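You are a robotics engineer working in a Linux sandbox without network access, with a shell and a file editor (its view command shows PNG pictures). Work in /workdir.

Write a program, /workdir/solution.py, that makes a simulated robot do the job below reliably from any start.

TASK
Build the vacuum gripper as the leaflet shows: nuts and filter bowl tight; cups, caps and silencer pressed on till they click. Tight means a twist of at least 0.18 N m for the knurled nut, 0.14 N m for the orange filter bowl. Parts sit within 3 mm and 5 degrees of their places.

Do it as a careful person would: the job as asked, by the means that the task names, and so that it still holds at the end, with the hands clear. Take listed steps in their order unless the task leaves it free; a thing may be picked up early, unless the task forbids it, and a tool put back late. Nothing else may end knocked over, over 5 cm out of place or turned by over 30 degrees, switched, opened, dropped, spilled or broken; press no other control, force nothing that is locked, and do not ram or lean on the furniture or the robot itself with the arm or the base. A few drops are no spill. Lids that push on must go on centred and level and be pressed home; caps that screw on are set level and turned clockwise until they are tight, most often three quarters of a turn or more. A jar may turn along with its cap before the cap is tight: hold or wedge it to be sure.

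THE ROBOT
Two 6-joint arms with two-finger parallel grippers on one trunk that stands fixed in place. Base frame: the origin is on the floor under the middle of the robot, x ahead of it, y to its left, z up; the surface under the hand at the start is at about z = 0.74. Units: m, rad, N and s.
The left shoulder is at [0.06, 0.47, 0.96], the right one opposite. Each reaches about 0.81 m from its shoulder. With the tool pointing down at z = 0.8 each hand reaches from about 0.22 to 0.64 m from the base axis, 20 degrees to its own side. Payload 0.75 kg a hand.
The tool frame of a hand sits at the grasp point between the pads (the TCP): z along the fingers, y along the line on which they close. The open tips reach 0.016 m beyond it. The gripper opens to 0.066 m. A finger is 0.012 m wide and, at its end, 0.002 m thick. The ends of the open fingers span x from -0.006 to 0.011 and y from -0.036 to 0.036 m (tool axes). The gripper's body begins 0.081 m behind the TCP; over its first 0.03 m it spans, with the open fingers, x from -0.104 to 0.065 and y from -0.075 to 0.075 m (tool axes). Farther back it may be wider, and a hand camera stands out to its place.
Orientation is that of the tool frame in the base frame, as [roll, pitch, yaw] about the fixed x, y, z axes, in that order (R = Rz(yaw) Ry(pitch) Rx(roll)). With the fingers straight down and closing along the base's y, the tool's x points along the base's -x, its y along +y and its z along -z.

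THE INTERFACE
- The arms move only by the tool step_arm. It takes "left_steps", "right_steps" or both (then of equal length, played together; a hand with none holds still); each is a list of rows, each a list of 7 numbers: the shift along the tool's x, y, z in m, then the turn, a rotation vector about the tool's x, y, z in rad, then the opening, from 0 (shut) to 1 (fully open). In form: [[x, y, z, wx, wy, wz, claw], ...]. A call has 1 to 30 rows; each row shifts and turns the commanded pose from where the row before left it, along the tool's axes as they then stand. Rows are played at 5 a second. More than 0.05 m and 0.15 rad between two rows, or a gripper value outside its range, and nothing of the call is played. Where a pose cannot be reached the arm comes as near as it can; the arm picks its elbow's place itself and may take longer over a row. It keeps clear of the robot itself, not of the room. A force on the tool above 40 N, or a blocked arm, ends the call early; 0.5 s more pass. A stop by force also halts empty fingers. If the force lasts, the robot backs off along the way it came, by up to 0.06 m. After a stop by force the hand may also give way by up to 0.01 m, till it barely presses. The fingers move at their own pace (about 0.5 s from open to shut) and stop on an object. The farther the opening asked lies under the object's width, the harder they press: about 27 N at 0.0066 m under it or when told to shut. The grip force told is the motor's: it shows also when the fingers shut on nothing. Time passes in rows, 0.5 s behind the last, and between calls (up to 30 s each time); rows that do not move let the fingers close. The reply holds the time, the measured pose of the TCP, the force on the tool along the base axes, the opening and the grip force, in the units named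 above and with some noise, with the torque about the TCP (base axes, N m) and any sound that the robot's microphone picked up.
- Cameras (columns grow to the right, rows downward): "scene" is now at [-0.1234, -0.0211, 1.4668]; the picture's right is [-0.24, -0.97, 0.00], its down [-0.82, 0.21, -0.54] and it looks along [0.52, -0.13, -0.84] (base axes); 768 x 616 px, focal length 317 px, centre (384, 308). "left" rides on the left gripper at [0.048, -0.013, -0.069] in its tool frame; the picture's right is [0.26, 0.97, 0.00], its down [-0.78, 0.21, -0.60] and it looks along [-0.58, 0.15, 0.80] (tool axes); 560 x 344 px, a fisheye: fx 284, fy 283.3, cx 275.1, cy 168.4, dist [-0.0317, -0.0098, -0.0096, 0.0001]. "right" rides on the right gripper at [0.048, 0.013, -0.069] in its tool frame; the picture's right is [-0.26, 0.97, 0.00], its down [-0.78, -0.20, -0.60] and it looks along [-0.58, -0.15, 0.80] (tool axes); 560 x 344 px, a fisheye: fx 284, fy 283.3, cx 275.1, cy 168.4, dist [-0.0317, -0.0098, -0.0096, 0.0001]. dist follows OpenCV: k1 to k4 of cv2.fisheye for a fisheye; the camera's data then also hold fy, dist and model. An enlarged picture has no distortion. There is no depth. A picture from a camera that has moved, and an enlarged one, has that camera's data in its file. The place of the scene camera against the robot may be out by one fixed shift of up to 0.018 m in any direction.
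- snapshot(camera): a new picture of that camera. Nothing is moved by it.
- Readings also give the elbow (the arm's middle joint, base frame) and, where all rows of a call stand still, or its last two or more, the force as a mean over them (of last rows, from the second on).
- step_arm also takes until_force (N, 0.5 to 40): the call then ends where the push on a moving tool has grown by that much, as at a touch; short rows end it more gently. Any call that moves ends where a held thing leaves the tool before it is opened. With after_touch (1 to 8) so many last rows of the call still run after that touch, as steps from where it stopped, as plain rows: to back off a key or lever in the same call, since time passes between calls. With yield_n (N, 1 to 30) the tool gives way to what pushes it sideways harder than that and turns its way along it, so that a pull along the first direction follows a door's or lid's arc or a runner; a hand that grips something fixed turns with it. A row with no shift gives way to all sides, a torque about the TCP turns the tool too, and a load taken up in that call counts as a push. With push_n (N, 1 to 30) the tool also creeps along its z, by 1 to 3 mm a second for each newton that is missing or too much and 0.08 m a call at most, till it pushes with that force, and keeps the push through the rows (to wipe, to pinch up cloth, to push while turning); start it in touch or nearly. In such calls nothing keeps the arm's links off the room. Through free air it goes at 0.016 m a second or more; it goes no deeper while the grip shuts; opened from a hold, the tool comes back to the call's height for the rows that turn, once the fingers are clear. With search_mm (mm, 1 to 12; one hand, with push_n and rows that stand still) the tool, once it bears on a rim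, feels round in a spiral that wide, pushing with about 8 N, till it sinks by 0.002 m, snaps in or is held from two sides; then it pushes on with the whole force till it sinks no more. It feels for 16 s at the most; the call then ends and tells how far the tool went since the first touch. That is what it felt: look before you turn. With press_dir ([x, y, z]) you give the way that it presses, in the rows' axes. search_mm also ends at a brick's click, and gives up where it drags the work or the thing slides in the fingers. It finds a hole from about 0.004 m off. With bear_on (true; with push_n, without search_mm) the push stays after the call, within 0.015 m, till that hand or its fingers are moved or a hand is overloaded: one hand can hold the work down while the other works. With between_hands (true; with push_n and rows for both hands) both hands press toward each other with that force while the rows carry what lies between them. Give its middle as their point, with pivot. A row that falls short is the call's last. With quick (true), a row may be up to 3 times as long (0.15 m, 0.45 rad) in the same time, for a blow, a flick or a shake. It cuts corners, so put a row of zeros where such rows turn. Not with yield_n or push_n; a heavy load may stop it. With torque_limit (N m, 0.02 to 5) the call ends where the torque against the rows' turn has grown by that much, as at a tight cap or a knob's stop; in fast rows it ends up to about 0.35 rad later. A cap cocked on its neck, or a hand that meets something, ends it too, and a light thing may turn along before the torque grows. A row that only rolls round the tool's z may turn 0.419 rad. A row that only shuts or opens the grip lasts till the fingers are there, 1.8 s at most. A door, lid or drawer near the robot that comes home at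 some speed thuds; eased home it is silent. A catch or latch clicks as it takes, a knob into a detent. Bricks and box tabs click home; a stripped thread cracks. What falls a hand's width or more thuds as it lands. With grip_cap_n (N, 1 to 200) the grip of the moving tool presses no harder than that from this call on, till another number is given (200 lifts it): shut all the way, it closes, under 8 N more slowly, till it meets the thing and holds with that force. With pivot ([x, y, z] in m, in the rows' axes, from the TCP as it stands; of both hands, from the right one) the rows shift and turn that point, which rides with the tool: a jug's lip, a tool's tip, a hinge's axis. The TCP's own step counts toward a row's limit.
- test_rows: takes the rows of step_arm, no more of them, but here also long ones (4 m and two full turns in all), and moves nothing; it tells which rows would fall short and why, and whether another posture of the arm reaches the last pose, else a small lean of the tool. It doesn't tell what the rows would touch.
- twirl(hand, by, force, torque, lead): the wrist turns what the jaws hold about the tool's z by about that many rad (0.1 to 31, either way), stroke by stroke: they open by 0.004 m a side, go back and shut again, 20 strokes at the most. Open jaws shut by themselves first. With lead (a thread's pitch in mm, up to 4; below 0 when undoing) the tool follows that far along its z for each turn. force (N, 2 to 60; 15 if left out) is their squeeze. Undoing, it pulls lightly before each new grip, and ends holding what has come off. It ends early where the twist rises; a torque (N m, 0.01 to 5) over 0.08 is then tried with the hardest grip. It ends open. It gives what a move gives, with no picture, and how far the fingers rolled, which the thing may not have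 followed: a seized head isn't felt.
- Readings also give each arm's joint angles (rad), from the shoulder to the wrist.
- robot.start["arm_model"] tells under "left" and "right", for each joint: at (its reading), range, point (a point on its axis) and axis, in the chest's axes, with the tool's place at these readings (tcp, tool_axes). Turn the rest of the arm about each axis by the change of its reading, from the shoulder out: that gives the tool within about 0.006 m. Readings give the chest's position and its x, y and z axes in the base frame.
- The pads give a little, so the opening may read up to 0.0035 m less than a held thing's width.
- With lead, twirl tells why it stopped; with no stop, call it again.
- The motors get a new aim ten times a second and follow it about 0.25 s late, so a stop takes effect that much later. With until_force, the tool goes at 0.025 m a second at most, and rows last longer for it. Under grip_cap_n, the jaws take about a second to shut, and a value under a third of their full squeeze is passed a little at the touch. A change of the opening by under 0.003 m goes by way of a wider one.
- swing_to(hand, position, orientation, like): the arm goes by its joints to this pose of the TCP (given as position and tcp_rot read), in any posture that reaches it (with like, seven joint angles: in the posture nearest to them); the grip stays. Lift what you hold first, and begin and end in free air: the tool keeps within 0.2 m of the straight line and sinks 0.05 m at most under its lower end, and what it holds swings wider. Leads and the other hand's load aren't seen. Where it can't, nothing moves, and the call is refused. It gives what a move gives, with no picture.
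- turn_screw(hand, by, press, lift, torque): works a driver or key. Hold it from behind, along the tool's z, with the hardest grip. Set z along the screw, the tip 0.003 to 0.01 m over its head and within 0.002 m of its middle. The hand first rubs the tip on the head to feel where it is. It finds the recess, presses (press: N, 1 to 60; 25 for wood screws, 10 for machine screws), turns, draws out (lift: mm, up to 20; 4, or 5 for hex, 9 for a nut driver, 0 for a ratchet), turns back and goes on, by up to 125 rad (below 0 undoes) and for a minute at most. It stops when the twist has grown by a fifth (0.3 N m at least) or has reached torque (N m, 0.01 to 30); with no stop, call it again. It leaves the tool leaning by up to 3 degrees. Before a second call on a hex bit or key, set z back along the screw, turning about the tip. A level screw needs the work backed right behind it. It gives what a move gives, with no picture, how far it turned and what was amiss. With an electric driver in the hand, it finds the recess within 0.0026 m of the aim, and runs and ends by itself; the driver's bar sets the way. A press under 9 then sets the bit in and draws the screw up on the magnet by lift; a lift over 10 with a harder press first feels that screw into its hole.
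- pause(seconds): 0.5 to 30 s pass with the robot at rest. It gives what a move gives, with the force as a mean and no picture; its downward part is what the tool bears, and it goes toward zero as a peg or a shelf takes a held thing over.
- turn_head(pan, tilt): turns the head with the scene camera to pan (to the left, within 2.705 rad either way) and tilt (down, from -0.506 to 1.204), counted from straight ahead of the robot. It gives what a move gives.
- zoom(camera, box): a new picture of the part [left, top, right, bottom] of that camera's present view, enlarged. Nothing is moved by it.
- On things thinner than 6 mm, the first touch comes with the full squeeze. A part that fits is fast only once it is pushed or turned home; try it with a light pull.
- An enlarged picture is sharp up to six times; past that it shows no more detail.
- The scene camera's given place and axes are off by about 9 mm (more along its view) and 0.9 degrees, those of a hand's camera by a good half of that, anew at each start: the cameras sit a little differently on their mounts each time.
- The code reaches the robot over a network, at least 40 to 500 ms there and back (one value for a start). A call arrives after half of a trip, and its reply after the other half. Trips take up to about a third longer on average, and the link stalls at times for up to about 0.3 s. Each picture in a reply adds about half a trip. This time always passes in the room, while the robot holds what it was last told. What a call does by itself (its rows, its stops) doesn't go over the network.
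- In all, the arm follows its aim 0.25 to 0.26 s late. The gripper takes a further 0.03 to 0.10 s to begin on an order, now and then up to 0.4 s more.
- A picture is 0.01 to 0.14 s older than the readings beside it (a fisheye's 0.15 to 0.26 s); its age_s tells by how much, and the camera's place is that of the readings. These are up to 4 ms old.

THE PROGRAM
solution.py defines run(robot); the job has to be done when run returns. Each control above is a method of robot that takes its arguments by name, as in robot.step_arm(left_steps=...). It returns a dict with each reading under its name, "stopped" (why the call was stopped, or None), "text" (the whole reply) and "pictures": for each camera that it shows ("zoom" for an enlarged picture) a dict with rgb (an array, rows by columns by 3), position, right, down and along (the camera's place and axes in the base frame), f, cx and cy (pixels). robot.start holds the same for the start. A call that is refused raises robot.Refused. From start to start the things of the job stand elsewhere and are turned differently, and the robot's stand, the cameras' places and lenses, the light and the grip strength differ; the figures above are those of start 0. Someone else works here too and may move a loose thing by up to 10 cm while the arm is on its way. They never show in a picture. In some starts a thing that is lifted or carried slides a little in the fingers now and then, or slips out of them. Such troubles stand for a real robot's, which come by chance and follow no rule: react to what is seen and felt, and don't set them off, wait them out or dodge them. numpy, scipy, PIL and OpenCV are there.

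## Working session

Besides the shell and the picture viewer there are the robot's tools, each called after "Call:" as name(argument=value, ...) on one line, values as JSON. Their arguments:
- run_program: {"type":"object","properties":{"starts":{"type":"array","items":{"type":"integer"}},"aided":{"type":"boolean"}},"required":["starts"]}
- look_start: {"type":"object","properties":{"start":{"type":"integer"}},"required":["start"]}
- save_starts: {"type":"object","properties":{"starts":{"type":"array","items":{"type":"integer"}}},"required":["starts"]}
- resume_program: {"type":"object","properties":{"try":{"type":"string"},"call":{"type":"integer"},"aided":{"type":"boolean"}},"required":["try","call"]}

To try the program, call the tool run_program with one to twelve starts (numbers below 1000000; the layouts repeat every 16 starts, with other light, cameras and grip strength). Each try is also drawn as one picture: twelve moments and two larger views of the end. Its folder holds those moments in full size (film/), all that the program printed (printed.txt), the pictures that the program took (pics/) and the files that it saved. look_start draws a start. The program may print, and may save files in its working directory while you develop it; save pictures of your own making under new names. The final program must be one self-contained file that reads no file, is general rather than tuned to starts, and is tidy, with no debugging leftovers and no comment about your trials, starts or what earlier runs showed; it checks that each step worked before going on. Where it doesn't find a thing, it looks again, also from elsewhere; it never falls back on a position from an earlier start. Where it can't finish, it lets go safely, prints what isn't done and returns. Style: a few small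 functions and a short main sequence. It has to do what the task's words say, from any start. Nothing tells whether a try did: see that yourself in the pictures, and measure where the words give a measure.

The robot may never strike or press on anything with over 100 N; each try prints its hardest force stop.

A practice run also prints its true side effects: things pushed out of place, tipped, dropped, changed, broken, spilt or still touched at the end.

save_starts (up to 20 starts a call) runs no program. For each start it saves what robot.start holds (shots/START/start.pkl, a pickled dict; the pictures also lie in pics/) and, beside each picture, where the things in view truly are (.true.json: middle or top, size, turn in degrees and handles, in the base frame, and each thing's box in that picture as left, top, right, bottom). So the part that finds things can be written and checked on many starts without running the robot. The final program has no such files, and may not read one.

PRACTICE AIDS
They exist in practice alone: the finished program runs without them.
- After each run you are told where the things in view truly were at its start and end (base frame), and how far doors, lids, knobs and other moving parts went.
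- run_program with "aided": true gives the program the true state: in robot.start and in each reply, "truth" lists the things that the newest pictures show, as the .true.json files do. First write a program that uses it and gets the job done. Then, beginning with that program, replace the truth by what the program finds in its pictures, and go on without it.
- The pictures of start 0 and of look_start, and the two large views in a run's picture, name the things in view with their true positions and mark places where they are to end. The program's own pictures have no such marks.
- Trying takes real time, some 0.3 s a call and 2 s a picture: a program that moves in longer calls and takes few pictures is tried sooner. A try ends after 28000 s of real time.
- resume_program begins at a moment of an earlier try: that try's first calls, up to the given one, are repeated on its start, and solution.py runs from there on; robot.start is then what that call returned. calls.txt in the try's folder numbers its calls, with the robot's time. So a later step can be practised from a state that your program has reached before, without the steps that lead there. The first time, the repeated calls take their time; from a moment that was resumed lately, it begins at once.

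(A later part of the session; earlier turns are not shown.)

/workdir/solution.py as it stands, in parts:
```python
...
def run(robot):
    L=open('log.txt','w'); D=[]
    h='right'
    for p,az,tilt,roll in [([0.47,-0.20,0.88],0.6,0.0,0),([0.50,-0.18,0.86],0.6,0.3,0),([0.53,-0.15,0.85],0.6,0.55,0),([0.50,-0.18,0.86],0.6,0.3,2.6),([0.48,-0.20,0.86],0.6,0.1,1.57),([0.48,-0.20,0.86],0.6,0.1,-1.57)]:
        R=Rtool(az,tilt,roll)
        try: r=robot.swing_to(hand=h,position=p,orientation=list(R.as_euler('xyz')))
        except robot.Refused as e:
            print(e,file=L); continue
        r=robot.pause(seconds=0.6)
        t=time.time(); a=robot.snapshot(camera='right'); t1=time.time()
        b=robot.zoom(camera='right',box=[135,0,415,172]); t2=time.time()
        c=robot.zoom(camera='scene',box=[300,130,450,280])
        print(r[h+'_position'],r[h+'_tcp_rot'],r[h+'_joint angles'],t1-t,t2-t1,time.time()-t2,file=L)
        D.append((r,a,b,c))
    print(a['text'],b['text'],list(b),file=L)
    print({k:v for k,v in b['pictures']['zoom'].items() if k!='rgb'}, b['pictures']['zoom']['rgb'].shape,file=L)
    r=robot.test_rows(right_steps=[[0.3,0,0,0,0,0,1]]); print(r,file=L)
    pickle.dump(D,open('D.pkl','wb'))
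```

View /tmp/a.png

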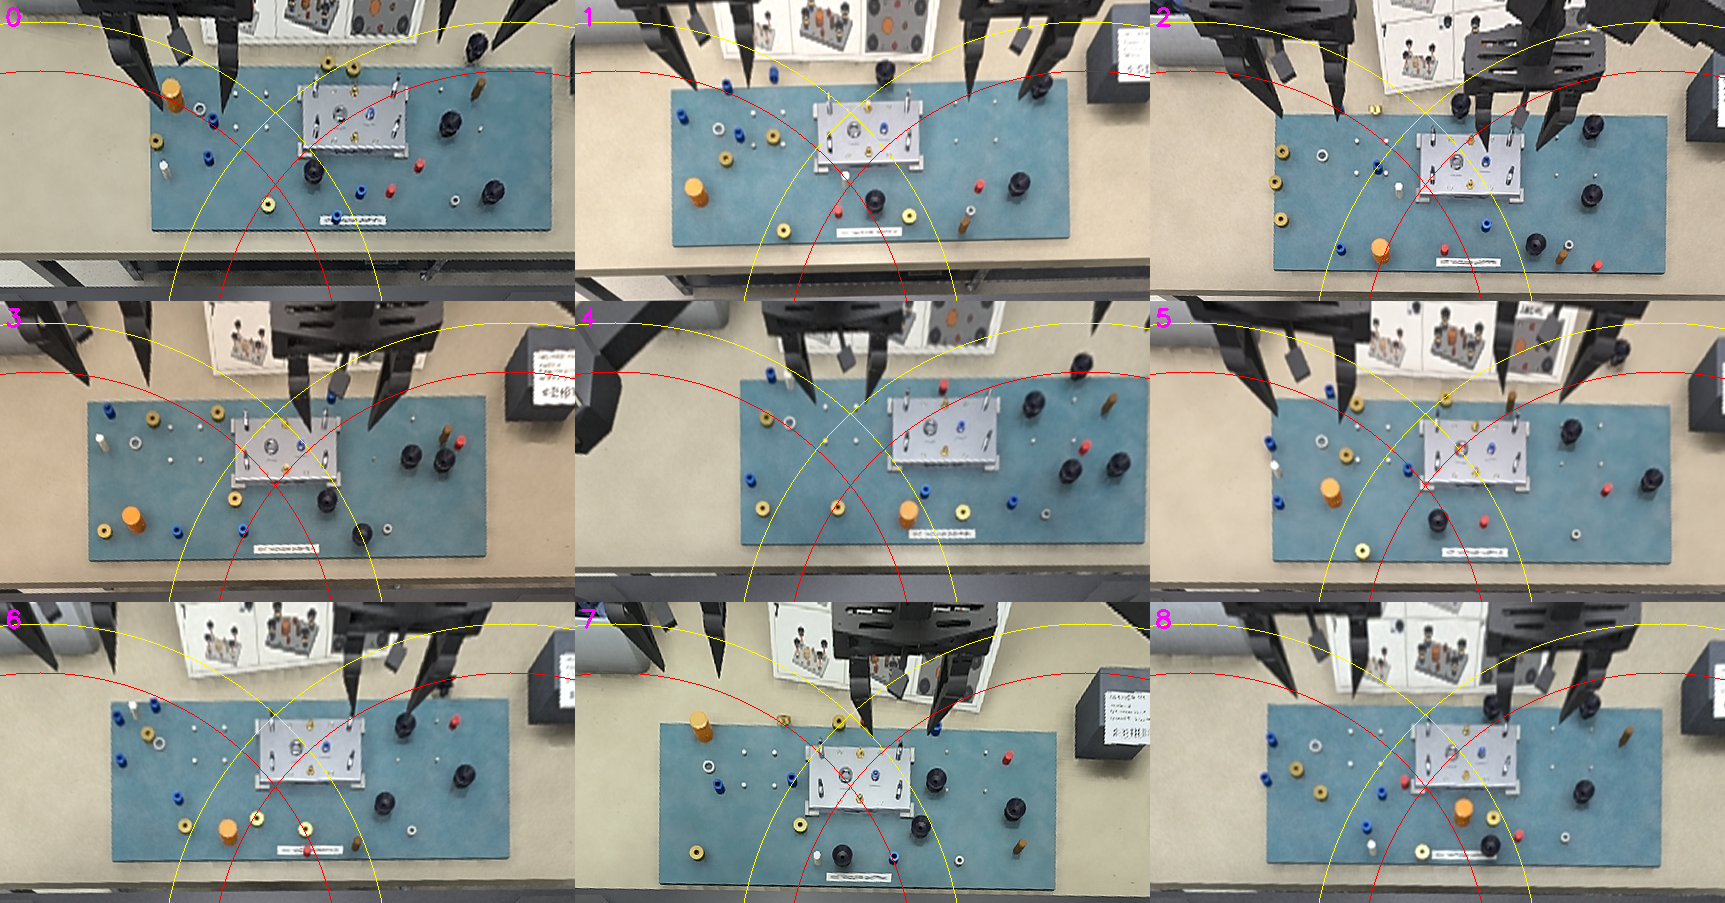

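View /tmp/b.png

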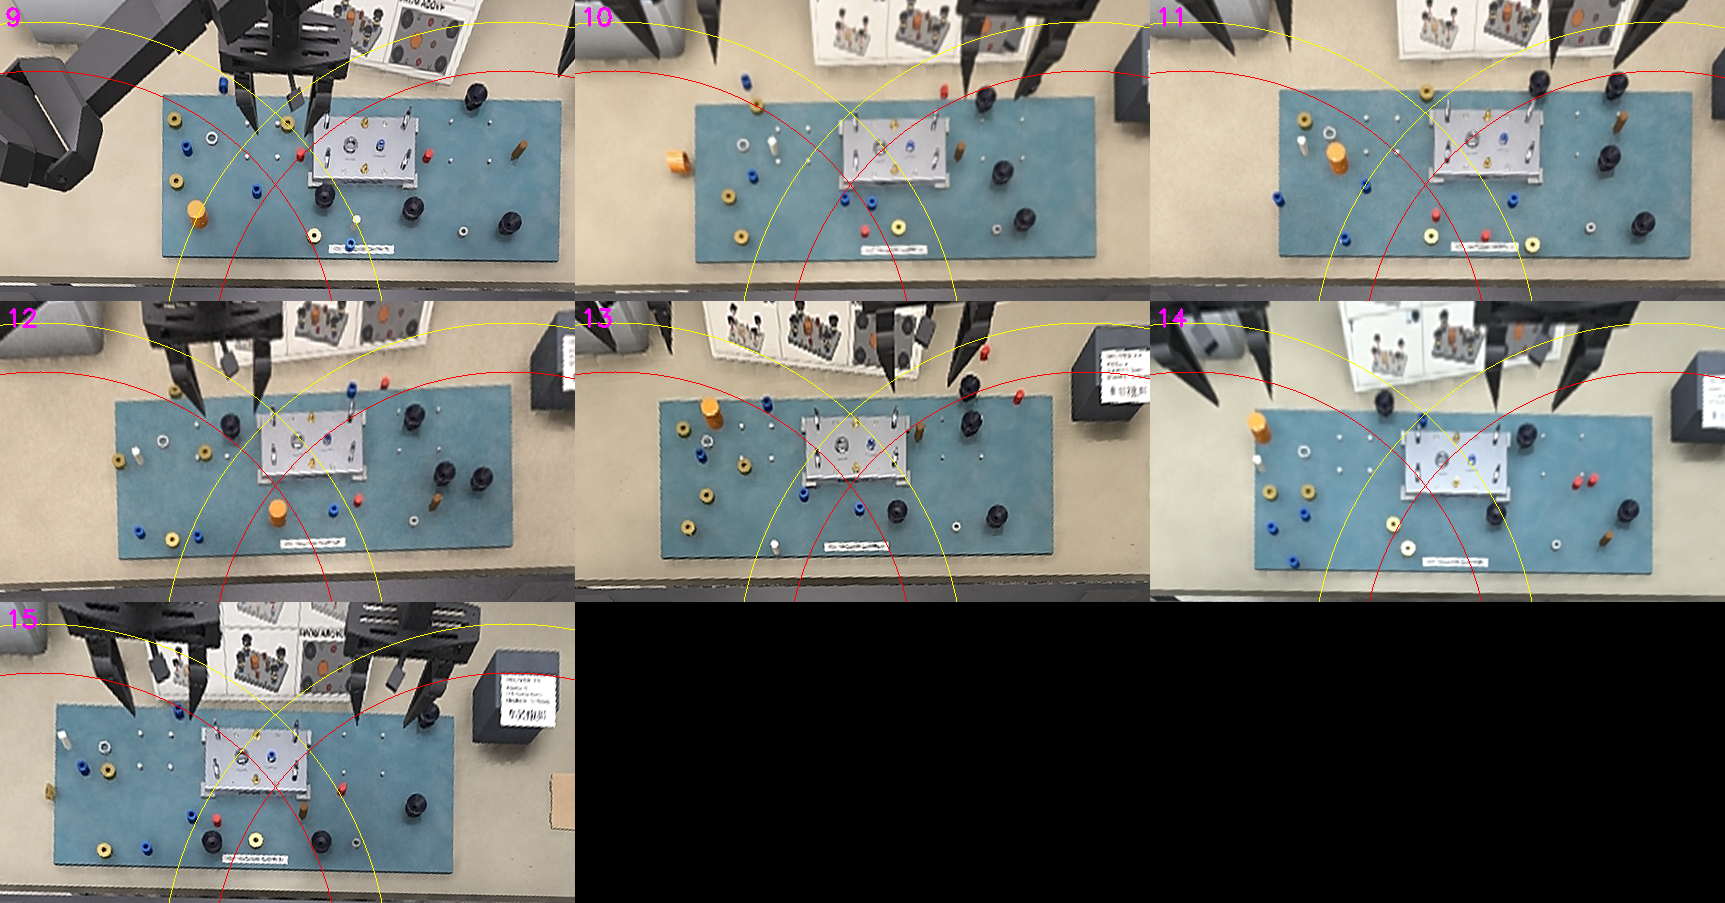

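```bash
cd /workdir
cat > dev/geo.py <<'EOF'
import cv2
import numpy as np
from scipy.spatial.transform import Rotation

MM = 0.001
UP = np.array([0.0, 0.0, 1.0])


# ---------------------------------------------------------------- geometry

def unit(v):
    v = np.asarray(v, float)
    return v / (np.linalg.norm(v, axis=-1, keepdims=True) + 1e-12)


def rot(v):
    return Rotation.from_rotvec(v).as_matrix()


def rotvec(R):
    return Rotation.from_matrix(R).as_rotvec()


def frame(R=None, p=(0, 0, 0)):
    T = np.eye(4)
    T[:3, :3] = np.eye(3) if R is None else R
    T[:3, 3] = p
    return T


def inv(T):
    return frame(T[:3, :3].T, -T[:3, :3].T @ T[:3, 3])


def apply(T, P):
    return np.asarray(P) @ T[:3, :3].T + T[:3, 3]


def nudge(T, x):
    """T shifted by x[:3] and turned about its own origin by x[3:], both in the outer axes."""
    return frame(rot(x[3:]) @ T[:3, :3], T[:3, 3] + x[:3])


def gap(A, B):
    """The x for which nudge(A, x) is B."""
    return np.r_[B[:3, 3] - A[:3, 3], rotvec(B[:3, :3] @ A[:3, :3].T)]


def turn_between(a, b):
    """The rotation vector of the shortest turn from direction a to direction b."""
    c = np.cross(a, b)
    if np.linalg.norm(c) < 1e-9:
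        return np.zeros(3) if np.dot(a, b) > 0 else np.pi * unit(np.cross(a, [0.6, 0.8, 0.01]))
    return unit(c) * np.arctan2(np.linalg.norm(c), np.dot(a, b))


def along(axis, p):
    """A frame at p whose z is the given axis."""
    return frame(rot(turn_between(UP, axis)), p)


class View:
    """One picture with its lens; T is the camera's pose as the robot reads it."""

    def __init__(self, pic):
        self.rgb = np.asarray(pic["rgb"], np.float32)
        axes = np.column_stack([pic["right"], pic["down"], pic["along"]])
        self.T = frame(Rotation.from_matrix(axes).as_matrix(), pic["position"])
        self.f = np.array([pic["f"], pic.get("fy", pic["f"])])
        self.c = np.array([pic["cx"], pic["cy"]]) - 0.5
        self.k = pic["dist"] if pic.get("model") == "fisheye" else None
        self.smooth = {}

    def bend(self, angle):
        return angle * np.polyval([*self.k[::-1], 1.0], angle ** 2)

    def project(self, P):
        P = np.asarray(P, float)
        if self.k is None:
            return P[..., :2] / np.maximum(P[..., 2:], 1e-4) * self.f + self.c
        r = np.linalg.norm(P[..., :2], axis=-1, keepdims=True) + 1e-12
        return P[..., :2] / r * self.bend(np.minimum(np.arctan2(r, P[..., 2:]), 1.2)) * self.f + self.c

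    def rays(self, uv):
        m = (np.asarray(uv, float) - self.c) / self.f
        r = np.linalg.norm(m, axis=-1, keepdims=True) + 1e-12
        if self.k is None:
            angle = np.arctan(r)
        else:
            table = np.linspace(0, 1.25, 400)
            angle = np.interp(r, self.bend(table), table)
        return np.concatenate([m / r * np.sin(angle), np.cos(angle)], axis=-1)

    def holds(self, uv, margin=3):
        h, w = self.rgb.shape[:2]
        ok = (uv[..., 0] > margin) & (uv[..., 0] < w - 1 - margin) & (uv[..., 1] > margin) & (uv[..., 1] < h - 1 - margin)
        return ok if self.k is None else ok & (np.linalg.norm((uv - self.c) / self.f, axis=-1) < 0.95)

    def colours(self, uv, blur=0.7):
        if blur not in self.smooth:
            self.smooth[blur] = cv2.GaussianBlur(self.rgb, (0, 0), blur)
        flat = np.asarray(uv, np.float32).reshape(-1, 2)
        grid = np.resize(flat, (len(flat) // 1000 + 1, 1000, 2))
        out = cv2.remap(self.smooth[blur], grid, None, cv2.INTER_LINEAR, borderMode=cv2.BORDER_REPLICATE)
        return out.reshape(-1, 3)[:len(flat)].reshape(*np.shape(uv)[:-1], 3)


class Solid:
    """A turned shape about z. Its profile (radius, height in mm) runs from the foot round the outside to the top and
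    down any bore; corners listed in `faint` make no edge worth following."""

    CELL = 0.1 * MM

    def __init__(self, profile, faint=()):
        self.profile = np.array(profile, float) * MM
        self.faint = faint
        self.radius = self.profile[:, 0].max()
        self.low, self.high = self.profile[:, 1].min(), self.profile[:, 1].max()
        self.middle = np.array([0, 0, (self.low + self.high) / 2])
        self.reach = np.hypot(self.radius, (self.high - self.low) / 2)
        cells = np.round((self.profile - [0, self.low]) / self.CELL).astype(np.int32) + [0, 4]
        filled = cv2.fillPoly(np.zeros(cells.max(0)[::-1] + 5, np.uint8), [cells], 1)
        self.filled = cv2.erode(filled, np.ones((3, 3), np.uint8)) > 0

    def contains(self, P):
        r = np.round(np.hypot(P[..., 0], P[..., 1]) / self.CELL).astype(int)
        z = np.round((P[..., 2] - self.low) / self.CELL).astype(int) + 4
        return self.filled[np.clip(z, 0, self.filled.shape[0] - 1), np.minimum(r, self.filled.shape[1] - 1)]

    def hides(self, P, eye):
        """Which of the points P this shape hides from the eye."""
        d = unit(eye - P)
        nearest = ((self.middle - P) * d).sum(1)
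        miss = np.linalg.norm(P + nearest[:, None] * d - self.middle, axis=1)
        near = (miss < self.reach) & (nearest > -self.reach)
        start = np.maximum(nearest[near] - self.reach, 0.3 * MM)
        s = np.linspace(start, nearest[near] + self.reach, 60).T
        hidden = np.zeros(len(P), bool)
        hidden[near] = self.contains(P[near, None] + s[..., None] * d[near, None]).any(1)
        return hidden

    def edges(self, eye, step):
        """Points on the rims and outlines that the eye sees, and the direction of the edge at each."""
        points, tangents = [], []
        for i, (r, z) in enumerate(self.profile):
            if r > 0 and i not in self.faint:
                t = np.linspace(0, 2 * np.pi, max(12, int(2 * np.pi * r / step)), endpoint=False)
                points.append(np.column_stack([r * np.cos(t), r * np.sin(t), z + 0 * t]))
                tangents.append(np.column_stack([-np.sin(t), np.cos(t), 0 * t]))
        rho, phi = np.hypot(eye[0], eye[1]) + 1e-9, np.arctan2(eye[1], eye[0])
        for (r0, z0), (r1, z1) in zip(self.profile, self.profile[1:]):
            if z1 - z0 < 1.5 * MM:
                continue
            cos = (r0 + (r1 - r0) * (eye[2] - z0) / (z1 - z0)) / rho
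            if abs(cos) < 1:
                n = max(2, int(np.hypot(r1 - r0, z1 - z0) / step))
                s = (np.arange(n)[:, None] + 0.5) / n
                for t in phi + np.arccos(cos) * np.array([-1, 1]):
                    a, b = (np.array([r * np.cos(t), r * np.sin(t), z]) for r, z in ((r0, z0), (r1, z1)))
                    points.append(a + s * (b - a))
                    tangents.append(np.tile(unit(b - a), (n, 1)))
        P, D = np.vstack(points), np.vstack(tangents)
        seen = ~self.hides(P, eye)
        return P[seen], D[seen]


def line_edges(corners, step):
    points, tangents = [], []
    for a, b in zip(corners, corners[1:]):
        n = max(2, int(np.linalg.norm(b - a) / step))
        points.append(a + (np.arange(n)[:, None] + 0.5) / n * (b - a))
        tangents.append(np.tile(unit(b - a), (n, 1)))
    return np.vstack(points), np.vstack(tangents)


def edge_normals(view, P, D):
    uv = view.project(P)
    t = unit(view.project(P + 1e-4 * D) - uv)
    return uv, np.column_stack([-t[:, 1], t[:, 0]])


def edge_strength(view, uv, normals, reach, blur=0.7):
    """How sharply the colour changes across each edge point, at half-pixel steps up to `reach` either side."""
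    offsets = np.arange(-reach, reach + 0.01, 0.5)
    wide = np.r_[offsets[0] - 0.5, offsets, offsets[-1] + 0.5]
    c = view.colours(uv[:, None] + wide[None, :, None] * normals[:, None], blur)
    return offsets, np.linalg.norm(c[:, 2:] - c[:, :-2], axis=2)


def nearest_edges(view, uv, normals, spread):
    """For each point: the offset in pixels of the likeliest edge along its normal, and a weight from 0 to 1."""
    offsets, g = edge_strength(view, uv, normals, np.ceil(2.5 * spread) + 1, 0.7 if spread < 3 else 1.2)
    peak = (g[:, 1:-1] >= g[:, :-2]) & (g[:, 1:-1] > g[:, 2:])
    merit = np.tanh(g[:, 1:-1] / 25) * peak * np.exp(-0.5 * (offsets[1:-1] / (1.5 * spread)) ** 2)
    k = merit.argmax(1) + 1
    a, b, c = (g[np.arange(len(g)), k + i] for i in (-1, 0, 1))
    fine = np.clip(0.25 * (a - c) / np.minimum(a - 2 * b + c, -1e-6), -0.3, 0.3)
    return offsets[k] + fine, np.clip((b - 4) / 12, 0, 1) * (merit.max(1) > 0)
EOF
cat > /tmp/m.py <<'EOF'
import sys; sys.path.insert(0,'/workdir/dev')
from geo import *
import pickle
D=pickle.load(open('/workdir/runs/004_start0/D.pkl','rb'))
# hand-picked points in montage coordinates -> rough PnP to see the size of the arm's error
from scipy.optimize import least_squares
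M=dict(s1=(-40,-49,1),s2=(40,-49,1),s3=(40,49,1),s4=(-40,49,1),n1=(0,-45,14),n2=(0,45,14),b=(-30,0,8),e=(30,0,10),tNR=(76,-39,42),tNL=(-76,-39,42),tFL=(-76,39,42),tFR=(76,39,42))
obs={0:dict(s2=(231,103),s3=(212,198),s4=(294,213),b=(300,174),e=(232,165),tNR=(170,132),tFL=(342,238),n1=(285,124),n2=(254,210)),
1:dict(s2=(197,35),s1=(334,59),s4=(286,159),b=(292,119),e=(202,114),tNR=(114,88),tFL=(341,193),tNL=(398,119),tFR=(129,183),n1=(268,61),n2=(237,165)),
3:dict(s1=(200,76),s2=(291,166),s3=(399,66),b=(271,32),e=(341,103),n1=(247,118),n2=(359,20),tNR=(350,215),tNL=(152,22),tFR=(450,125)),
4:dict(s2=(272,121),s4=(431,53),b=(376,45),n1=(293,66),n2=(414,105),tNR=(278,202),tFL=(468,10)),
5:dict(s2=(270,48),s1=(243,148),s3=(129,21),b=(180,122),e=(186,50),n1=(249,107),n2=(123,78),tNL=(213,211),tFL=(123,181))}
Tp=frame(np.array([[0,-1,0],[1,0,0],[0,0,1]]).T,[0.558,-0.156,0.764])
np.set_printoptions(precision=1,suppress=True,linewidth=150)
for i,o in obs.items():
    v=View(D[i][1]['pictures']['right']); P=apply(Tp,np.array([M[k] for k in o])*MM); uv=np.array(list(o.values()))
    f=lambda x:(v.project(apply(inv(nudge(v.T,x)),P))-uv).ravel()
    r=least_squares(f,np.zeros(6)); print(i,r.x[:3]*1000,np.degrees(r.x[3:]),np.sqrt(np.mean(r.fun**2)).round(2))
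EOF
python3 /tmp/m.py
```

```text
0 [ 8.3 12.  17.2] [ 5.9  1.  -4. ] 1.09
1 [ 4.3 15.2 12.6] [ 4.2 -0.4 -4.8] 1.47
3 [31.6  3.6 25.1] [ 7.   0.1 -4.1] 1.59
4 [26.5 28.  21.8] [ 3.6  0.9 -5. ] 1.59
5 [12.2 -5.4  6.9] [ 6.1 -1.1 -4.1] 1.5
```

```bash
cd /workdir; cat > dev/du.py <<'EOF'
import sys,json,glob,pickle,cv2,numpy as np
sys.path.insert(0,'/workdir/dev')
np.set_printoptions(precision=2,suppress=True,linewidth=170)
def loadpic(base):
    d=json.load(open(base+'.json')); d['rgb']=cv2.imread(base+'.png')[...,::-1].copy(); return d
def save(name,rgb): cv2.imwrite(name,np.clip(rgb,0,255).astype(np.uint8)[...,::-1])
def montage(ims,cols,h=None):
    h=h or max(i.shape[0] for i in ims)
    ims=[cv2.resize(np.clip(i,0,255).astype(np.uint8),(int(i.shape[1]*h/i.shape[0]),h),interpolation=cv2.INTER_AREA if h<i.shape[0] else cv2.INTER_CUBIC) for i in ims]
    rows=[np.hstack(ims[i:i+cols]) for i in range(0,len(ims),cols)]
    w=max(r.shape[1] for r in rows)
    return np.vstack([np.pad(r,((0,0),(0,w-r.shape[1]),(0,0))) for r in rows])
def dots(rgb,uv,col=(255,0,255),s=1,r=0):
    im=cv2.resize(np.clip(rgb,0,255).astype(np.uint8),None,fx=s,fy=s,interpolation=cv2.INTER_CUBIC) if s!=1 else np.clip(rgb,0,255).astype(np.uint8).copy()
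    for p in np.asarray(uv).reshape(-1,2):
        if np.all(np.abs(p)<5000): cv2.circle(im,tuple(int(round(x)) for x in ((p+0.5)*s-0.5)),r,col,-1)
    return im
def lastrun(k=1): return sorted(glob.glob('/workdir/runs/*'))[-k]
EOF
cat > /tmp/m.py <<'EOF'
import sys; sys.path.insert(0,'/workdir/dev')
from du import *
from geo import *
from scipy.optimize import least_squares
V={k:View(loadpic(f'/workdir/runs/002_start0/pics/00{k}_zoom')) for k in (6,7,8)}
O=[(6,(185,121),(0.644,-0.121,0.760)),(6,(310,116),(0.635,-0.171,0.760)),(6,(648,516),(0.399,-0.243,0.764)),(6,(493,550),(0.397,-0.184,0.764)),(6,(220,518),(0.426,-0.091,0.774)),
(7,(202,207),(0.574,0.178,0.781)),(7,(393,268),(0.534,0.103,0.764)),(7,(383,400),(0.462,0.113,0.764)),(7,(135,394),(0.493,0.214,0.76)),(7,(173,477),(0.435,0.196,0.774)),(7,(691,523),(0.371,-0.002,0.76)),
(8,(254,99),(0.674,-0.411,0.766)),(8,(254,308),(0.518,-0.355,0.774)),(8,(520,478),(0.387,-0.438,0.774)),(8,(189,450),(0.448,-0.3,0.764)),(8,(103,552),(0.399,-0.243,0.764))]
f=lambda x:np.concatenate([V[k].project(apply(inv(nudge(V[k].T,x)),P))-uv for k,uv,P in O])
r=least_squares(f,np.zeros(6)); print(r.x[:3]*1000,np.degrees(r.x[3:]),np.sqrt(np.mean(r.fun**2)))
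T=nudge(V[6].T,r.x)
def bp(uv,z):
    d=T[:3,:3]@V[6].rays(uv); return T[:3,3]+d*(z-T[2,3])/d[2]
for z in (0.764,0.768):
  K=np.array([bp(p,z) for p in [(84,218),(572,136),(655,347),(141,440)]]); o=K.mean(0); print(o*1000)
  ex=unit(K[1]+K[2]-K[0]-K[3]); ey=np.cross([0,0,1],ex); print(np.degrees(np.arctan2(ex[1],ex[0])))
  def loc(p): return np.round(1000*np.array([(p-o)@ex,(p-o)@ey,p[2]-z]),1)
  print([loc(k) for k in K])
  for n,pts,h in [('base',[(153,245),(526,180),(580,317),(191,389)],0),('tip',[(144,166),(529,101),(585,240),(184,311)],.041),('screw',[(236,209),(433,176),(497,350),(290,389)],0.001),('nip',[(337,174),(391,338)],0.014),('boss',[(292,276)],0.008),('exh',[(440,247)],0.01)]:
    print(n,[loc(bp(p,z+h)) for p in pts])
print(bp((143,467),0.748),bp((141,440),0.764),bp((141,440),0.768))
EOF
python3 /tmp/m.py
```

```text
[  1.33  -4.13 -14.23] [-0.58  0.72 -0.41] 0.8627342039681296
[ 536.1  -170.65  764.  ]
-90.40128352787166
[array([-99.9,  58.7,   0. ]), array([99.3, 58.8,  0. ]), array([ 99.1, -58.8,   0. ]), array([-98.5, -58.7,   0. ])]
base [array([-76.2,  38. ,   0. ]), array([74.6, 38.9,  0. ]), array([ 75.5, -37.3,   0. ]), array([-75.9, -38.5,   0. ])]
tip [array([-75.9,  37.6,  41. ]), array([74.1, 38.4, 41. ]), array([ 74.9, -37.8,  41. ]), array([-75.2, -38.4,  41. ])]
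screw [array([-41. ,  48.7,   1. ]), array([38.8, 48.6,  1. ]), array([ 40.1, -47.2,   1. ]), array([-40.1, -48. ,   1. ])]
nip [array([-0.8, 45. , 14. ]), array([ -0.2, -43.8,  14. ])]
boss [array([-28.4,   1.5,   8. ])]
exh [array([29.8,  1.3, 10. ])]
[ 532.28 -169.8   768.  ]
-90.40128352787163
[array([-99.3,  58.4,   0. ]), array([98.7, 58.4,  0. ]), array([ 98.5, -58.4,   0. ]), array([-97.9, -58.4,   0. ])]
base [array([-75.8,  37.8,   0. ]), array([74.2, 38.6,  0. ]), array([ 75.1, -37.1,   0. ]), array([-75.5, -38.3,  -0. ])]
tip [array([-75.5,  37.2,  41. ]), array([73.6, 37.9, 41. ]), array([ 74.3, -37.8,  41. ]), array([-74.8, -38.4,  41. ])]
screw [array([-40.8,  48.4,   1. ]), array([38.6, 48.3,  1. ]), array([ 39.8, -46.9,   1. ]), array([-39.9, -47.8,   1. ])]
nip [array([-0.8, 44.6, 14. ]), array([ -0.2, -43.6,  14. ])]
boss [array([-28.2,   1.4,   8. ])]
exh [array([29.7,  1.2, 10. ])]
[ 0.48 -0.07  0.75] [ 0.48 -0.07  0.76] [ 0.47 -0.07  0.77]
```

```bash
cd /workdir; cat > dev/fit.py <<'EOF'
from geo import *

STUD = Solid([(0, 0), (4, 0), (4, 29), (3, 31), (3, 39.5), (1.8, 41), (0, 41)])
SCREW = Solid([(0, 0), (4.5, 0), (4.5, 0.6), (0, 0.6)], faint=(1,))
NIPPLE = Solid([(0, 0), (6.5, 0), (6.5, 4), (3.5, 4), (3.5, 13), (2.8, 14), (1.5, 14), (1.5, 12), (0, 12)], faint=(1, 2, 7))
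BOSS = Solid([(0, 0), (13, 0), (13, 7), (7.4, 7), (7.4, 0.1), (0, 0.1)])
EXHAUST = Solid([(0, 0), (7.5, 0), (7.5, 8), (7, 8), (7, 10), (3.6, 10), (3.6, 3), (0, 3)], faint=(3, 6))
FITTINGS = ([(STUD, (x, y, 0)) for x in (-75, 75) for y in (-38, 38)] + [(SCREW, (x, y, 0)) for x in (-40, 40) for y in (-48, 48)]
            + [(NIPPLE, (0, y, 0)) for y in (-44, 44)] + [(BOSS, (-28, 0, 0)), (EXHAUST, (30, 0, 0))])


def plate_edges(eye, step, solids=None):
    solids = solids or [(s, np.array(p) * MM) for s, p in FITTINGS]
    corners = np.array([(-1, -1), (1, -1), (1, 1), (-1, 1), (-1, -1)]) * [99.5, 59.5]
    found = [line_edges(np.column_stack([corners, np.full(5, -0.5)]) * MM, 3 * step)]
    for solid, p in solids:
        P, D = solid.edges(eye - p, step)
        found.append((P + p, D))
    P, D = (np.vstack(x) for x in zip(*found))
    seen = np.ones(len(P), bool)
    for solid, p in solids:
        if solid.high > 3 * MM:
            seen &= ~solid.hides(P - p, eye - p)
    return P[seen], D[seen]


def fit_edges(views, edges, T, spreads, sigma, free=None):
    """Move the pose T (thing in the camera's axes) till the thing's edges lie on those of the pictures."""
    prior, weight = T, np.diag(1 / np.asarray(sigma, float) ** 2)
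    for spread in spreads:
        P0, D0 = edges(inv(T)[:3, 3])
        P, D = apply(T, P0), D0 @ T[:3, :3].T
        J, r, w, total = [], [], [], 0
        for view in views:
            uv, n = edge_normals(view, P, D)
            use = view.holds(uv) & (P[:, 2] > 0.01)
            if free is not None:
                use &= free(view, P, uv)
            if not use.any():
                continue
            off, sure = nearest_edges(view, uv[use], n[use], spread)
            slope = np.column_stack([((view.project(P[use] + e) - uv[use]) * n[use]).sum(1) for e in 1e-5 * np.eye(3)]) / 1e-5
            J.append(np.hstack([slope, np.cross(P[use] - T[:3, 3], slope)]))
            r.append(off)
            w.append(sure)
        J, r, sure = np.vstack(J), np.concatenate(r), np.concatenate(w)
        x, x0 = np.zeros(6), gap(T, prior)
        for _ in range(5):
            w = sure / (1 + ((r - J @ x) / (0.7 * spread)) ** 2) ** 2 / spread ** 2 / 4
            H = J.T @ (J * w[:, None]) + weight
            x = np.linalg.solve(H, J.T @ (w * r) + weight @ x0)
        T = nudge(T, x)
    share = np.mean((np.abs(r - J @ x) < 1.0) * sure)
    return T, share, np.linalg.inv(H)


def best_turn(view, P, D, span, step, blur=1.5):
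    """The small turn of the camera's view that best lays the edge points P on the picture's edges."""
    k = np.arange(-span, span + step / 2, step)
    best = (-1, None)
    uv, n = edge_normals(view, P, D)
    use = view.holds(uv, -30)
    P, n = P[use], n[use]
    for roll in np.arange(-span, span + 1e-6, span / 3):
        turns = np.array([(a, b, roll) for a in k for b in k])
        uv = view.project(np.einsum("tij,pj->tpi", rot(turns), P))
        g = np.linalg.norm(view.colours(uv + n, blur) - view.colours(uv - n, blur), axis=2)
        score = (np.tanh(g / 25) * view.holds(uv)).mean(1)
        if score.max() > best[0]:
            best = (score.max(), turns[score.argmax()])
    return rot(best[1])
EOF
cat > /tmp/m.py <<'EOF'
import sys,time; sys.path.insert(0,'/workdir/dev')
from du import *
from fit import *
D=pickle.load(open('/workdir/runs/004_start0/D.pkl','rb'))
Tp=frame(rot([0,0,np.radians(-90.4)]),[0.536,-0.1706,0.764])
ims=[]
for i in range(6):
    t=time.time()
    v=View(D[i][1]['pictures']['right']); z=View(D[i][2]['pictures']['zoom'])
    T=inv(v.T)@Tp
    for span,step in ((0.15,0.01),):
        P,Dd=plate_edges(inv(T)[:3,3],0.003)
        R=best_turn(v,apply(T,P),Dd@T[:3,:3].T,span,step); T=frame(R)@T
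    T,share,C=fit_edges([v],lambda e:plate_edges(e,0.0015),T,[8,8,6,6,4,4,3,2,1.5,1,1],[.02]*3+[.1]*3)
    x=gap(v.T,Tp@inv(T))
    print(i,x[:3]*1000,np.degrees(x[3:]),share,time.time()-t)
    P,_=plate_edges(inv(T)[:3,3],0.001)
    ims.append(dots(z.rgb,z.project(apply(T,P))))
save('/tmp/a.png',montage(ims,3))
EOF
python3 /tmp/m.py
```

```text
0 [-15.42  -2.02   8.24] [ 5.72 -0.34 -3.69] 0.6070968 0.7691493034362793
1 [-13.26  -0.57   8.65] [ 4.65  0.42 -4.28] 0.62389404 0.6883506774902344
2 [-13.3    1.03  -3.96] [ 3.74 -2.54 -6.3 ] 0.40263742 0.5284855365753174
3 [ 5.88 -3.7  18.13] [ 4.52 -1.18 -4.45] 0.7315857 0.5918240547180176
4 [ 0.06  8.64 16.34] [ 4.66 -0.54 -4.11] 0.6649568 0.5868070125579834
5 [ -7.03 -16.17   4.08] [ 5.16 -0.47 -3.96] 0.7082154 0.613365888595581
```

View /tmp/a.png

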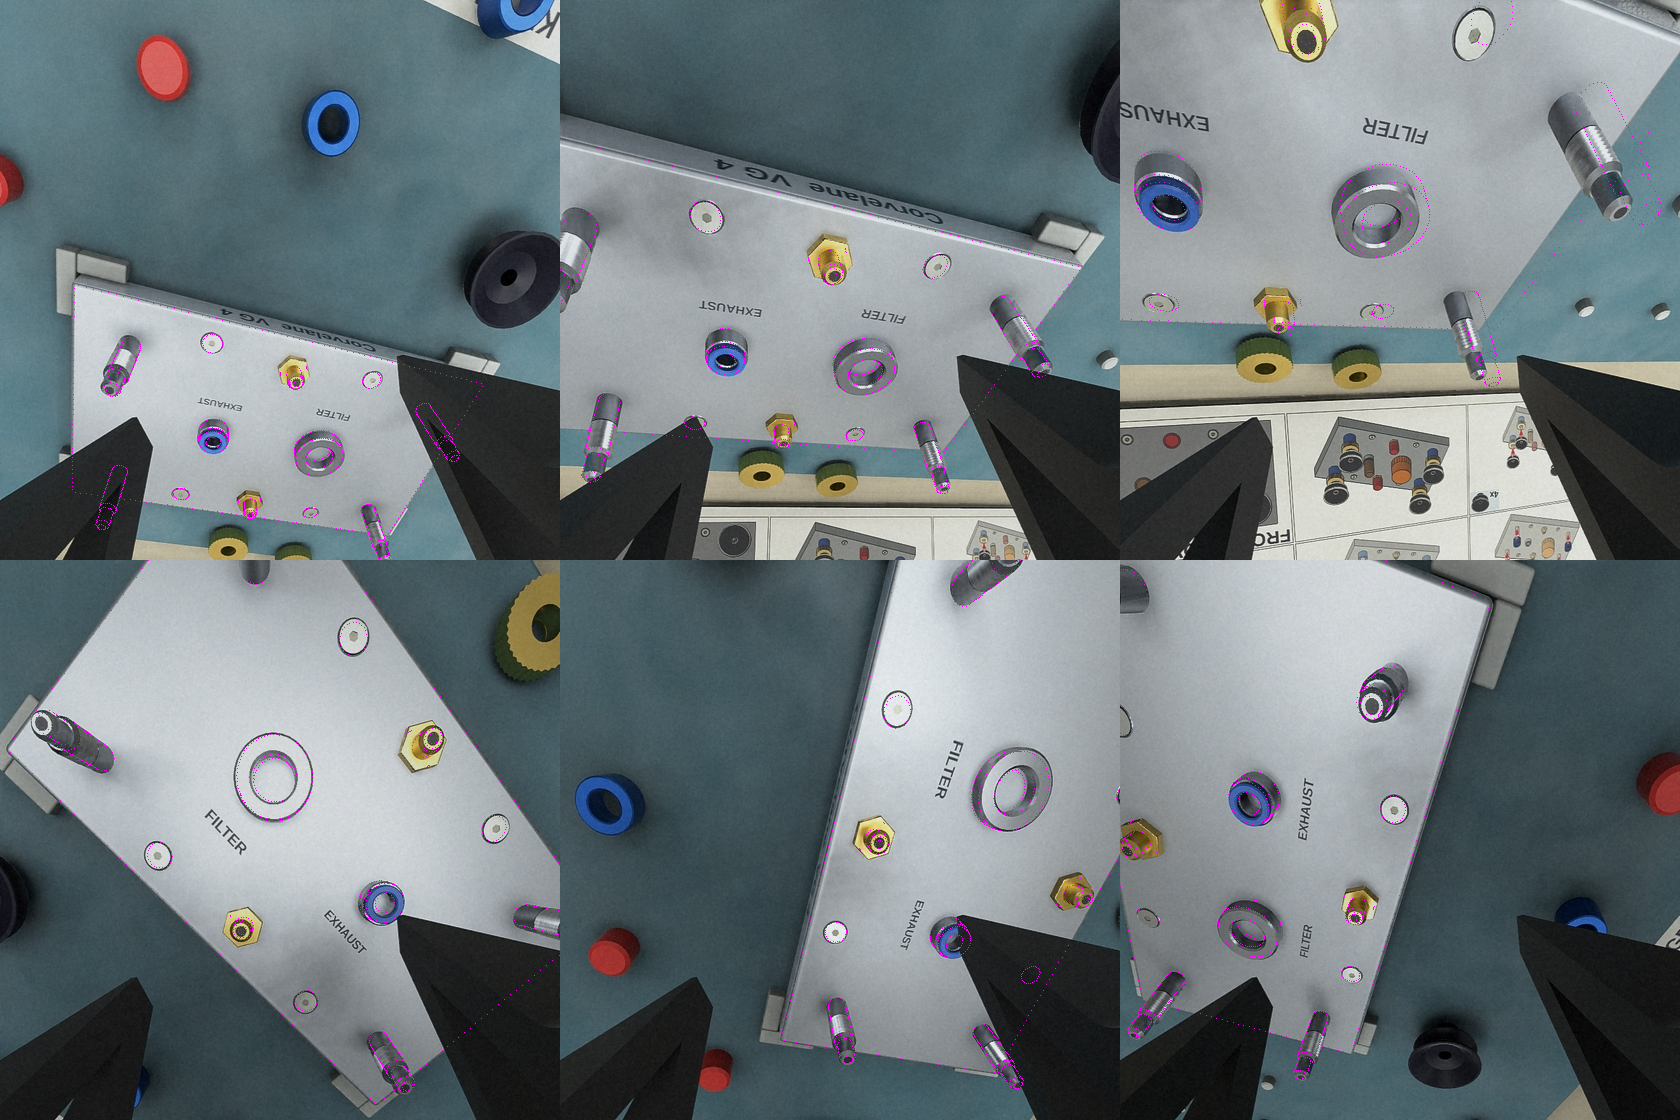

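```bash
cd /workdir; cat > dev/arm0.py <<'EOF'
from fit import *
import pickle,time
def tool_axes(heading,tilt,roll=0.0):
    return rot([0,0,heading])@rot([0,-tilt,0])@np.diag([-1.0,1.0,-1.0])@rot([0,0,roll])
LOG=open('log.txt','w')
def log(*a): print(*a,file=LOG,flush=True)
np.set_printoptions(precision=2,suppress=True,linewidth=170)
class Arm:
    def __init__(s,robot,h):
        s.robot,s.h=robot,h; s.read(robot.start); s.cmd=s.T.copy(); s.claw=1.0; s.trace=[]
        s.shoulder=np.array([0.06,0.47 if h=='left' else -0.47,0.96])
    def read(s,r):
        h=s.h; s.r=r
        s.T=frame(Rotation.from_euler('xyz',r[h+'_tcp_rot']).as_matrix(),r[h+'_position']); s.q=np.array(r[h+'_joint angles']); s.F=np.array(r[h+'_contact_force']); s.width=r[h+'_gripper_width']
        if hasattr(s,'trace'): s.trace.append((s.cmd.copy(),s.T.copy(),s.q.copy(),s.F.copy()))
        return r
    def heading(s,p): return np.arctan2(p[1]-s.shoulder[1],p[0]-s.shoulder[0])
    def swing(s,T):
        r=s.robot.swing_to(hand=s.h,position=list(T[:3,3]),orientation=list(Rotation.from_matrix(T[:3,:3]).as_euler('xyz'))); s.cmd=T.copy(); return s.read(r)
    def play(s,poses,claw=None,**kw):
        if claw is not None: s.claw=claw
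        rows=[]; A=s.cmd
        for B in poses:
            d=inv(A)@B; rows.append([*map(float,d[:3,3]),*map(float,rotvec(d[:3,:3])),float(s.claw)]); A=B
        for i in range(0,len(rows),30):
            r=s.robot.step_arm(**{s.h+'_steps':rows[i:i+30]},**kw)
        s.cmd=A; return s.read(r)
    def line(s,A,B,step=0.04,turn=0.14):
        x=gap(A,B); n=int(max(np.linalg.norm(x[:3])/step,np.linalg.norm(x[3:])/turn))+1
        return [nudge(A,x*(i+1)/n) for i in range(n)]
    def go(s,T,step=0.04,hold=0,**kw): return s.play(s.line(s.cmd,T,step)+[T]*hold,**kw)
    def snap(s): return s.robot.snapshot(camera=s.h)['pictures'][s.h]
    def zoom(s,uv,size):
        u=float(np.clip(uv[0],size/2,560-size/2)); v=float(np.clip(uv[1],size/2,344-size/2))
        return s.robot.zoom(camera=s.h,box=[u-size/2,v-size/2,u+size/2,v+size/2])['pictures']['zoom']
def locate(v,T,span=0.15):
    best=None
    for ds in (0,0.015,-0.015):
        T1=nudge(T,np.r_[unit(T[:3,3])*ds,0,0,0])
        P,Dd=plate_edges(inv(T1)[:3,3],0.003)
        T1=frame(best_turn(v,apply(T1,P),Dd@T1[:3,:3].T,span,0.01))@T1
        out=fit_edges([v],lambda e:plate_edges(e,0.0015),T1,[8,8,6,6,4,4,3,2,1.5,1,1],[.02]*3+[.1]*3)
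        if best is None or out[1]>best[1]: best=out
        if best[1]>0.58: break
    return best
EOF
cat > solution.py <<'EOF'
import sys; sys.path.insert(0,'/workdir/dev')
from arm0 import *
def run(robot):
    A={h:Arm(robot,h) for h in ('left','right')}
    out=dict(truth=robot.start['truth'],model=robot.start['arm_model'],scene=[],views=[],close=[],fingers=[],parts=[])
    park={h:frame(tool_axes(0,0),[0.33,a.shoulder[1],1.0]) for h,a in A.items()}
    for h,a in A.items(): a.swing(park[h])
    robot.turn_head(pan=0.0,tilt=0.9)
    v=View(robot.snapshot(camera='scene')['pictures']['scene'])
    for p,s in (((0.51,-0.01,0.76),100),((0.48,0.2,0.76),200),((0.48,-0.22,0.76),200)):
        u=v.project(apply(inv(v.T),p)); out['scene'].append(robot.zoom(camera='scene',box=[u[0]-s/2,u[1]-s*.4,u[0]+s/2,u[1]+s*.4])['pictures']['zoom'])
    Tp=frame(rot([0,0,np.radians(-90)]),[0.505,-0.012,0.764])
    rng=np.random.default_rng(0)
    for h,a in A.items():
        sg=1 if h=='left' else -1
        a.go(frame(tool_axes(a.heading([0.42,0.08*sg]),0.2),[0.42,0.08*sg,0.93]),hold=1)
        E=np.eye(4)
        for i in range(26):
            for _ in range(10000):
                p=np.array([rng.uniform(0.30,0.56),sg*rng.uniform(-0.12,0.25),rng.uniform(0.87,1.0) if i<16 else 0.855]); tilt=rng.uniform(-0.2,0.8) if i<16 else rng.uniform(0.1,0.55)
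                hd=a.heading(p); T=frame(tool_axes(hd+rng.uniform(-.7,.7),tilt,rng.uniform(-.6,.6)),p)
                w=p-0.2*T[:3,2]
                cam=apply(T,[0.048,-0.013*sg,-0.069]); look=T[:3,:3]@unit([-0.50,0.15*sg,0.85])
                d=Tp[:3,3]-cam
                if np.linalg.norm(w-a.shoulder)<0.58 and unit(d)@look>0.93 and (i<16 or np.linalg.norm(d)<0.18): break
            a.go(T,hold=2)
            pic=a.snap(); v=View(pic)
            Tc,share,C=locate(v,inv(E@v.T)@Tp)
            x=gap(v.T,Tp@inv(Tc)); log(h,i,a.T[:3,3],x[:3]*1000,np.degrees(x[3:]),round(share,2))
            rec=dict(h=h,pic=pic,r=a.r,cmd=a.cmd,Tc=Tc,share=share,zooms=[])
            if share>0.5: E=Tp@inv(Tc)@inv(v.T)
            if i>=16 and share>0.45:
                c=[]
                for s,p in FITTINGS:
                    P=apply(Tc,np.array(p)*MM+s.middle); uv=v.project(P)
                    if v.holds(uv,30) and s is not SCREW and uv[1]<200: c.append((np.linalg.norm(P),uv,s))
                for dist,uv,s in sorted(c,key=lambda t:t[0])[:3]: rec['zooms'].append(a.zoom(uv,max(60,2.6*s.reach/dist*284)))
            out['views'].append(rec)
        a.go(frame(tool_axes(a.heading([0.5,0.0]),1.0),[0.5,0.0,1.0]),hold=2)
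        for c in (1.0,0.6,0.3,0.0):
            a.play([a.cmd]*4,claw=c); out['fingers'].append((h,a.width,a.snap(),a.zoom((275,160),200)))
        a.play([a.cmd],claw=1.0)
        a.go(park[h])
    out['trace']={h:a.trace for h,a in A.items()}
    pickle.dump(out,open('D.pkl','wb'))
EOF
```

```text
(no output)
```

Call:
run_program(starts=[13], aided=true)

```text
start 13: the program ran to its end; ended at 252 s after 203 calls; force stops 0; side effects: none; picture: runs/005_start13/film.png
truly, at the start (base frame, m): blue spacer middle [0.479, 0.291, 0.756], turned -48.0 degrees; blue spacer middle [0.398, 0.085, 0.756], turned -51.0 degrees; blue spacer middle [0.58, 0.157, 0.756], turned 32.0 degrees; blue spacer middle [0.368, -0.027, 0.756], turned 173.0 degrees; filter cartridge middle [0.29, 0.142, 0.761], turned 7.0 degrees; knurled nut middle [0.334, 0.318, 0.754], turned 40.0 degrees; suction cup middle [0.353, -0.1, 0.761], turned 78.0 degrees; knurled nut middle [0.532, 0.326, 0.754], turned 113.0 degrees; suction cup middle [0.595, -0.244, 0.761], turned 74.0 degrees; knurled nut middle [0.456, 0.204, 0.754], turned -53.0 degrees; suction cup middle [0.525, -0.247, 0.761], turned 85.0 degrees; knurled nut middle [0.397, 0.28, 0.754], turned -30.0 degrees; suction cup middle [0.341, -0.296, 0.761], turned -95.0 degrees; red blanking cap middle [0.685, -0.283, 0.748], turned -76.0 degrees; red blanking cap middle [0.588, -0.347, 0.756], turned 45.0 degrees; orange filter bowl middle [0.555, 0.265, 0.764], turned -179.0 degrees
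truly, at the end (base frame, m): blue spacer middle [0.479, 0.291, 0.756], turned -48.0 degrees; blue spacer middle [0.398, 0.085, 0.756], turned -51.0 degrees; blue spacer middle [0.58, 0.157, 0.756], turned 32.0 degrees; blue spacer middle [0.368, -0.027, 0.756], turned 173.0 degrees; filter cartridge middle [0.29, 0.142, 0.761], turned 7.0 degrees; knurled nut middle [0.334, 0.318, 0.754], turned 40.0 degrees; suction cup middle [0.353, -0.1, 0.761], turned 78.0 degrees; knurled nut middle [0.532, 0.326, 0.754], turned 113.0 degrees; suction cup middle [0.595, -0.244, 0.761], turned 74.0 degrees; knurled nut middle [0.456, 0.204, 0.754], turned -53.0 degrees; suction cup middle [0.525, -0.247, 0.761], turned 85.0 degrees; knurled nut middle [0.397, 0.28, 0.754], turned -30.0 degrees; suction cup middle [0.341, -0.296, 0.761], turned -95.0 degrees; red blanking cap middle [0.685, -0.283, 0.748], turned -76.0 degrees; red blanking cap middle [0.588, -0.347, 0.756], turned 45.0 degrees; orange filter bowl middle [0.555, 0.265, 0.764], turned -179.0 degrees
```

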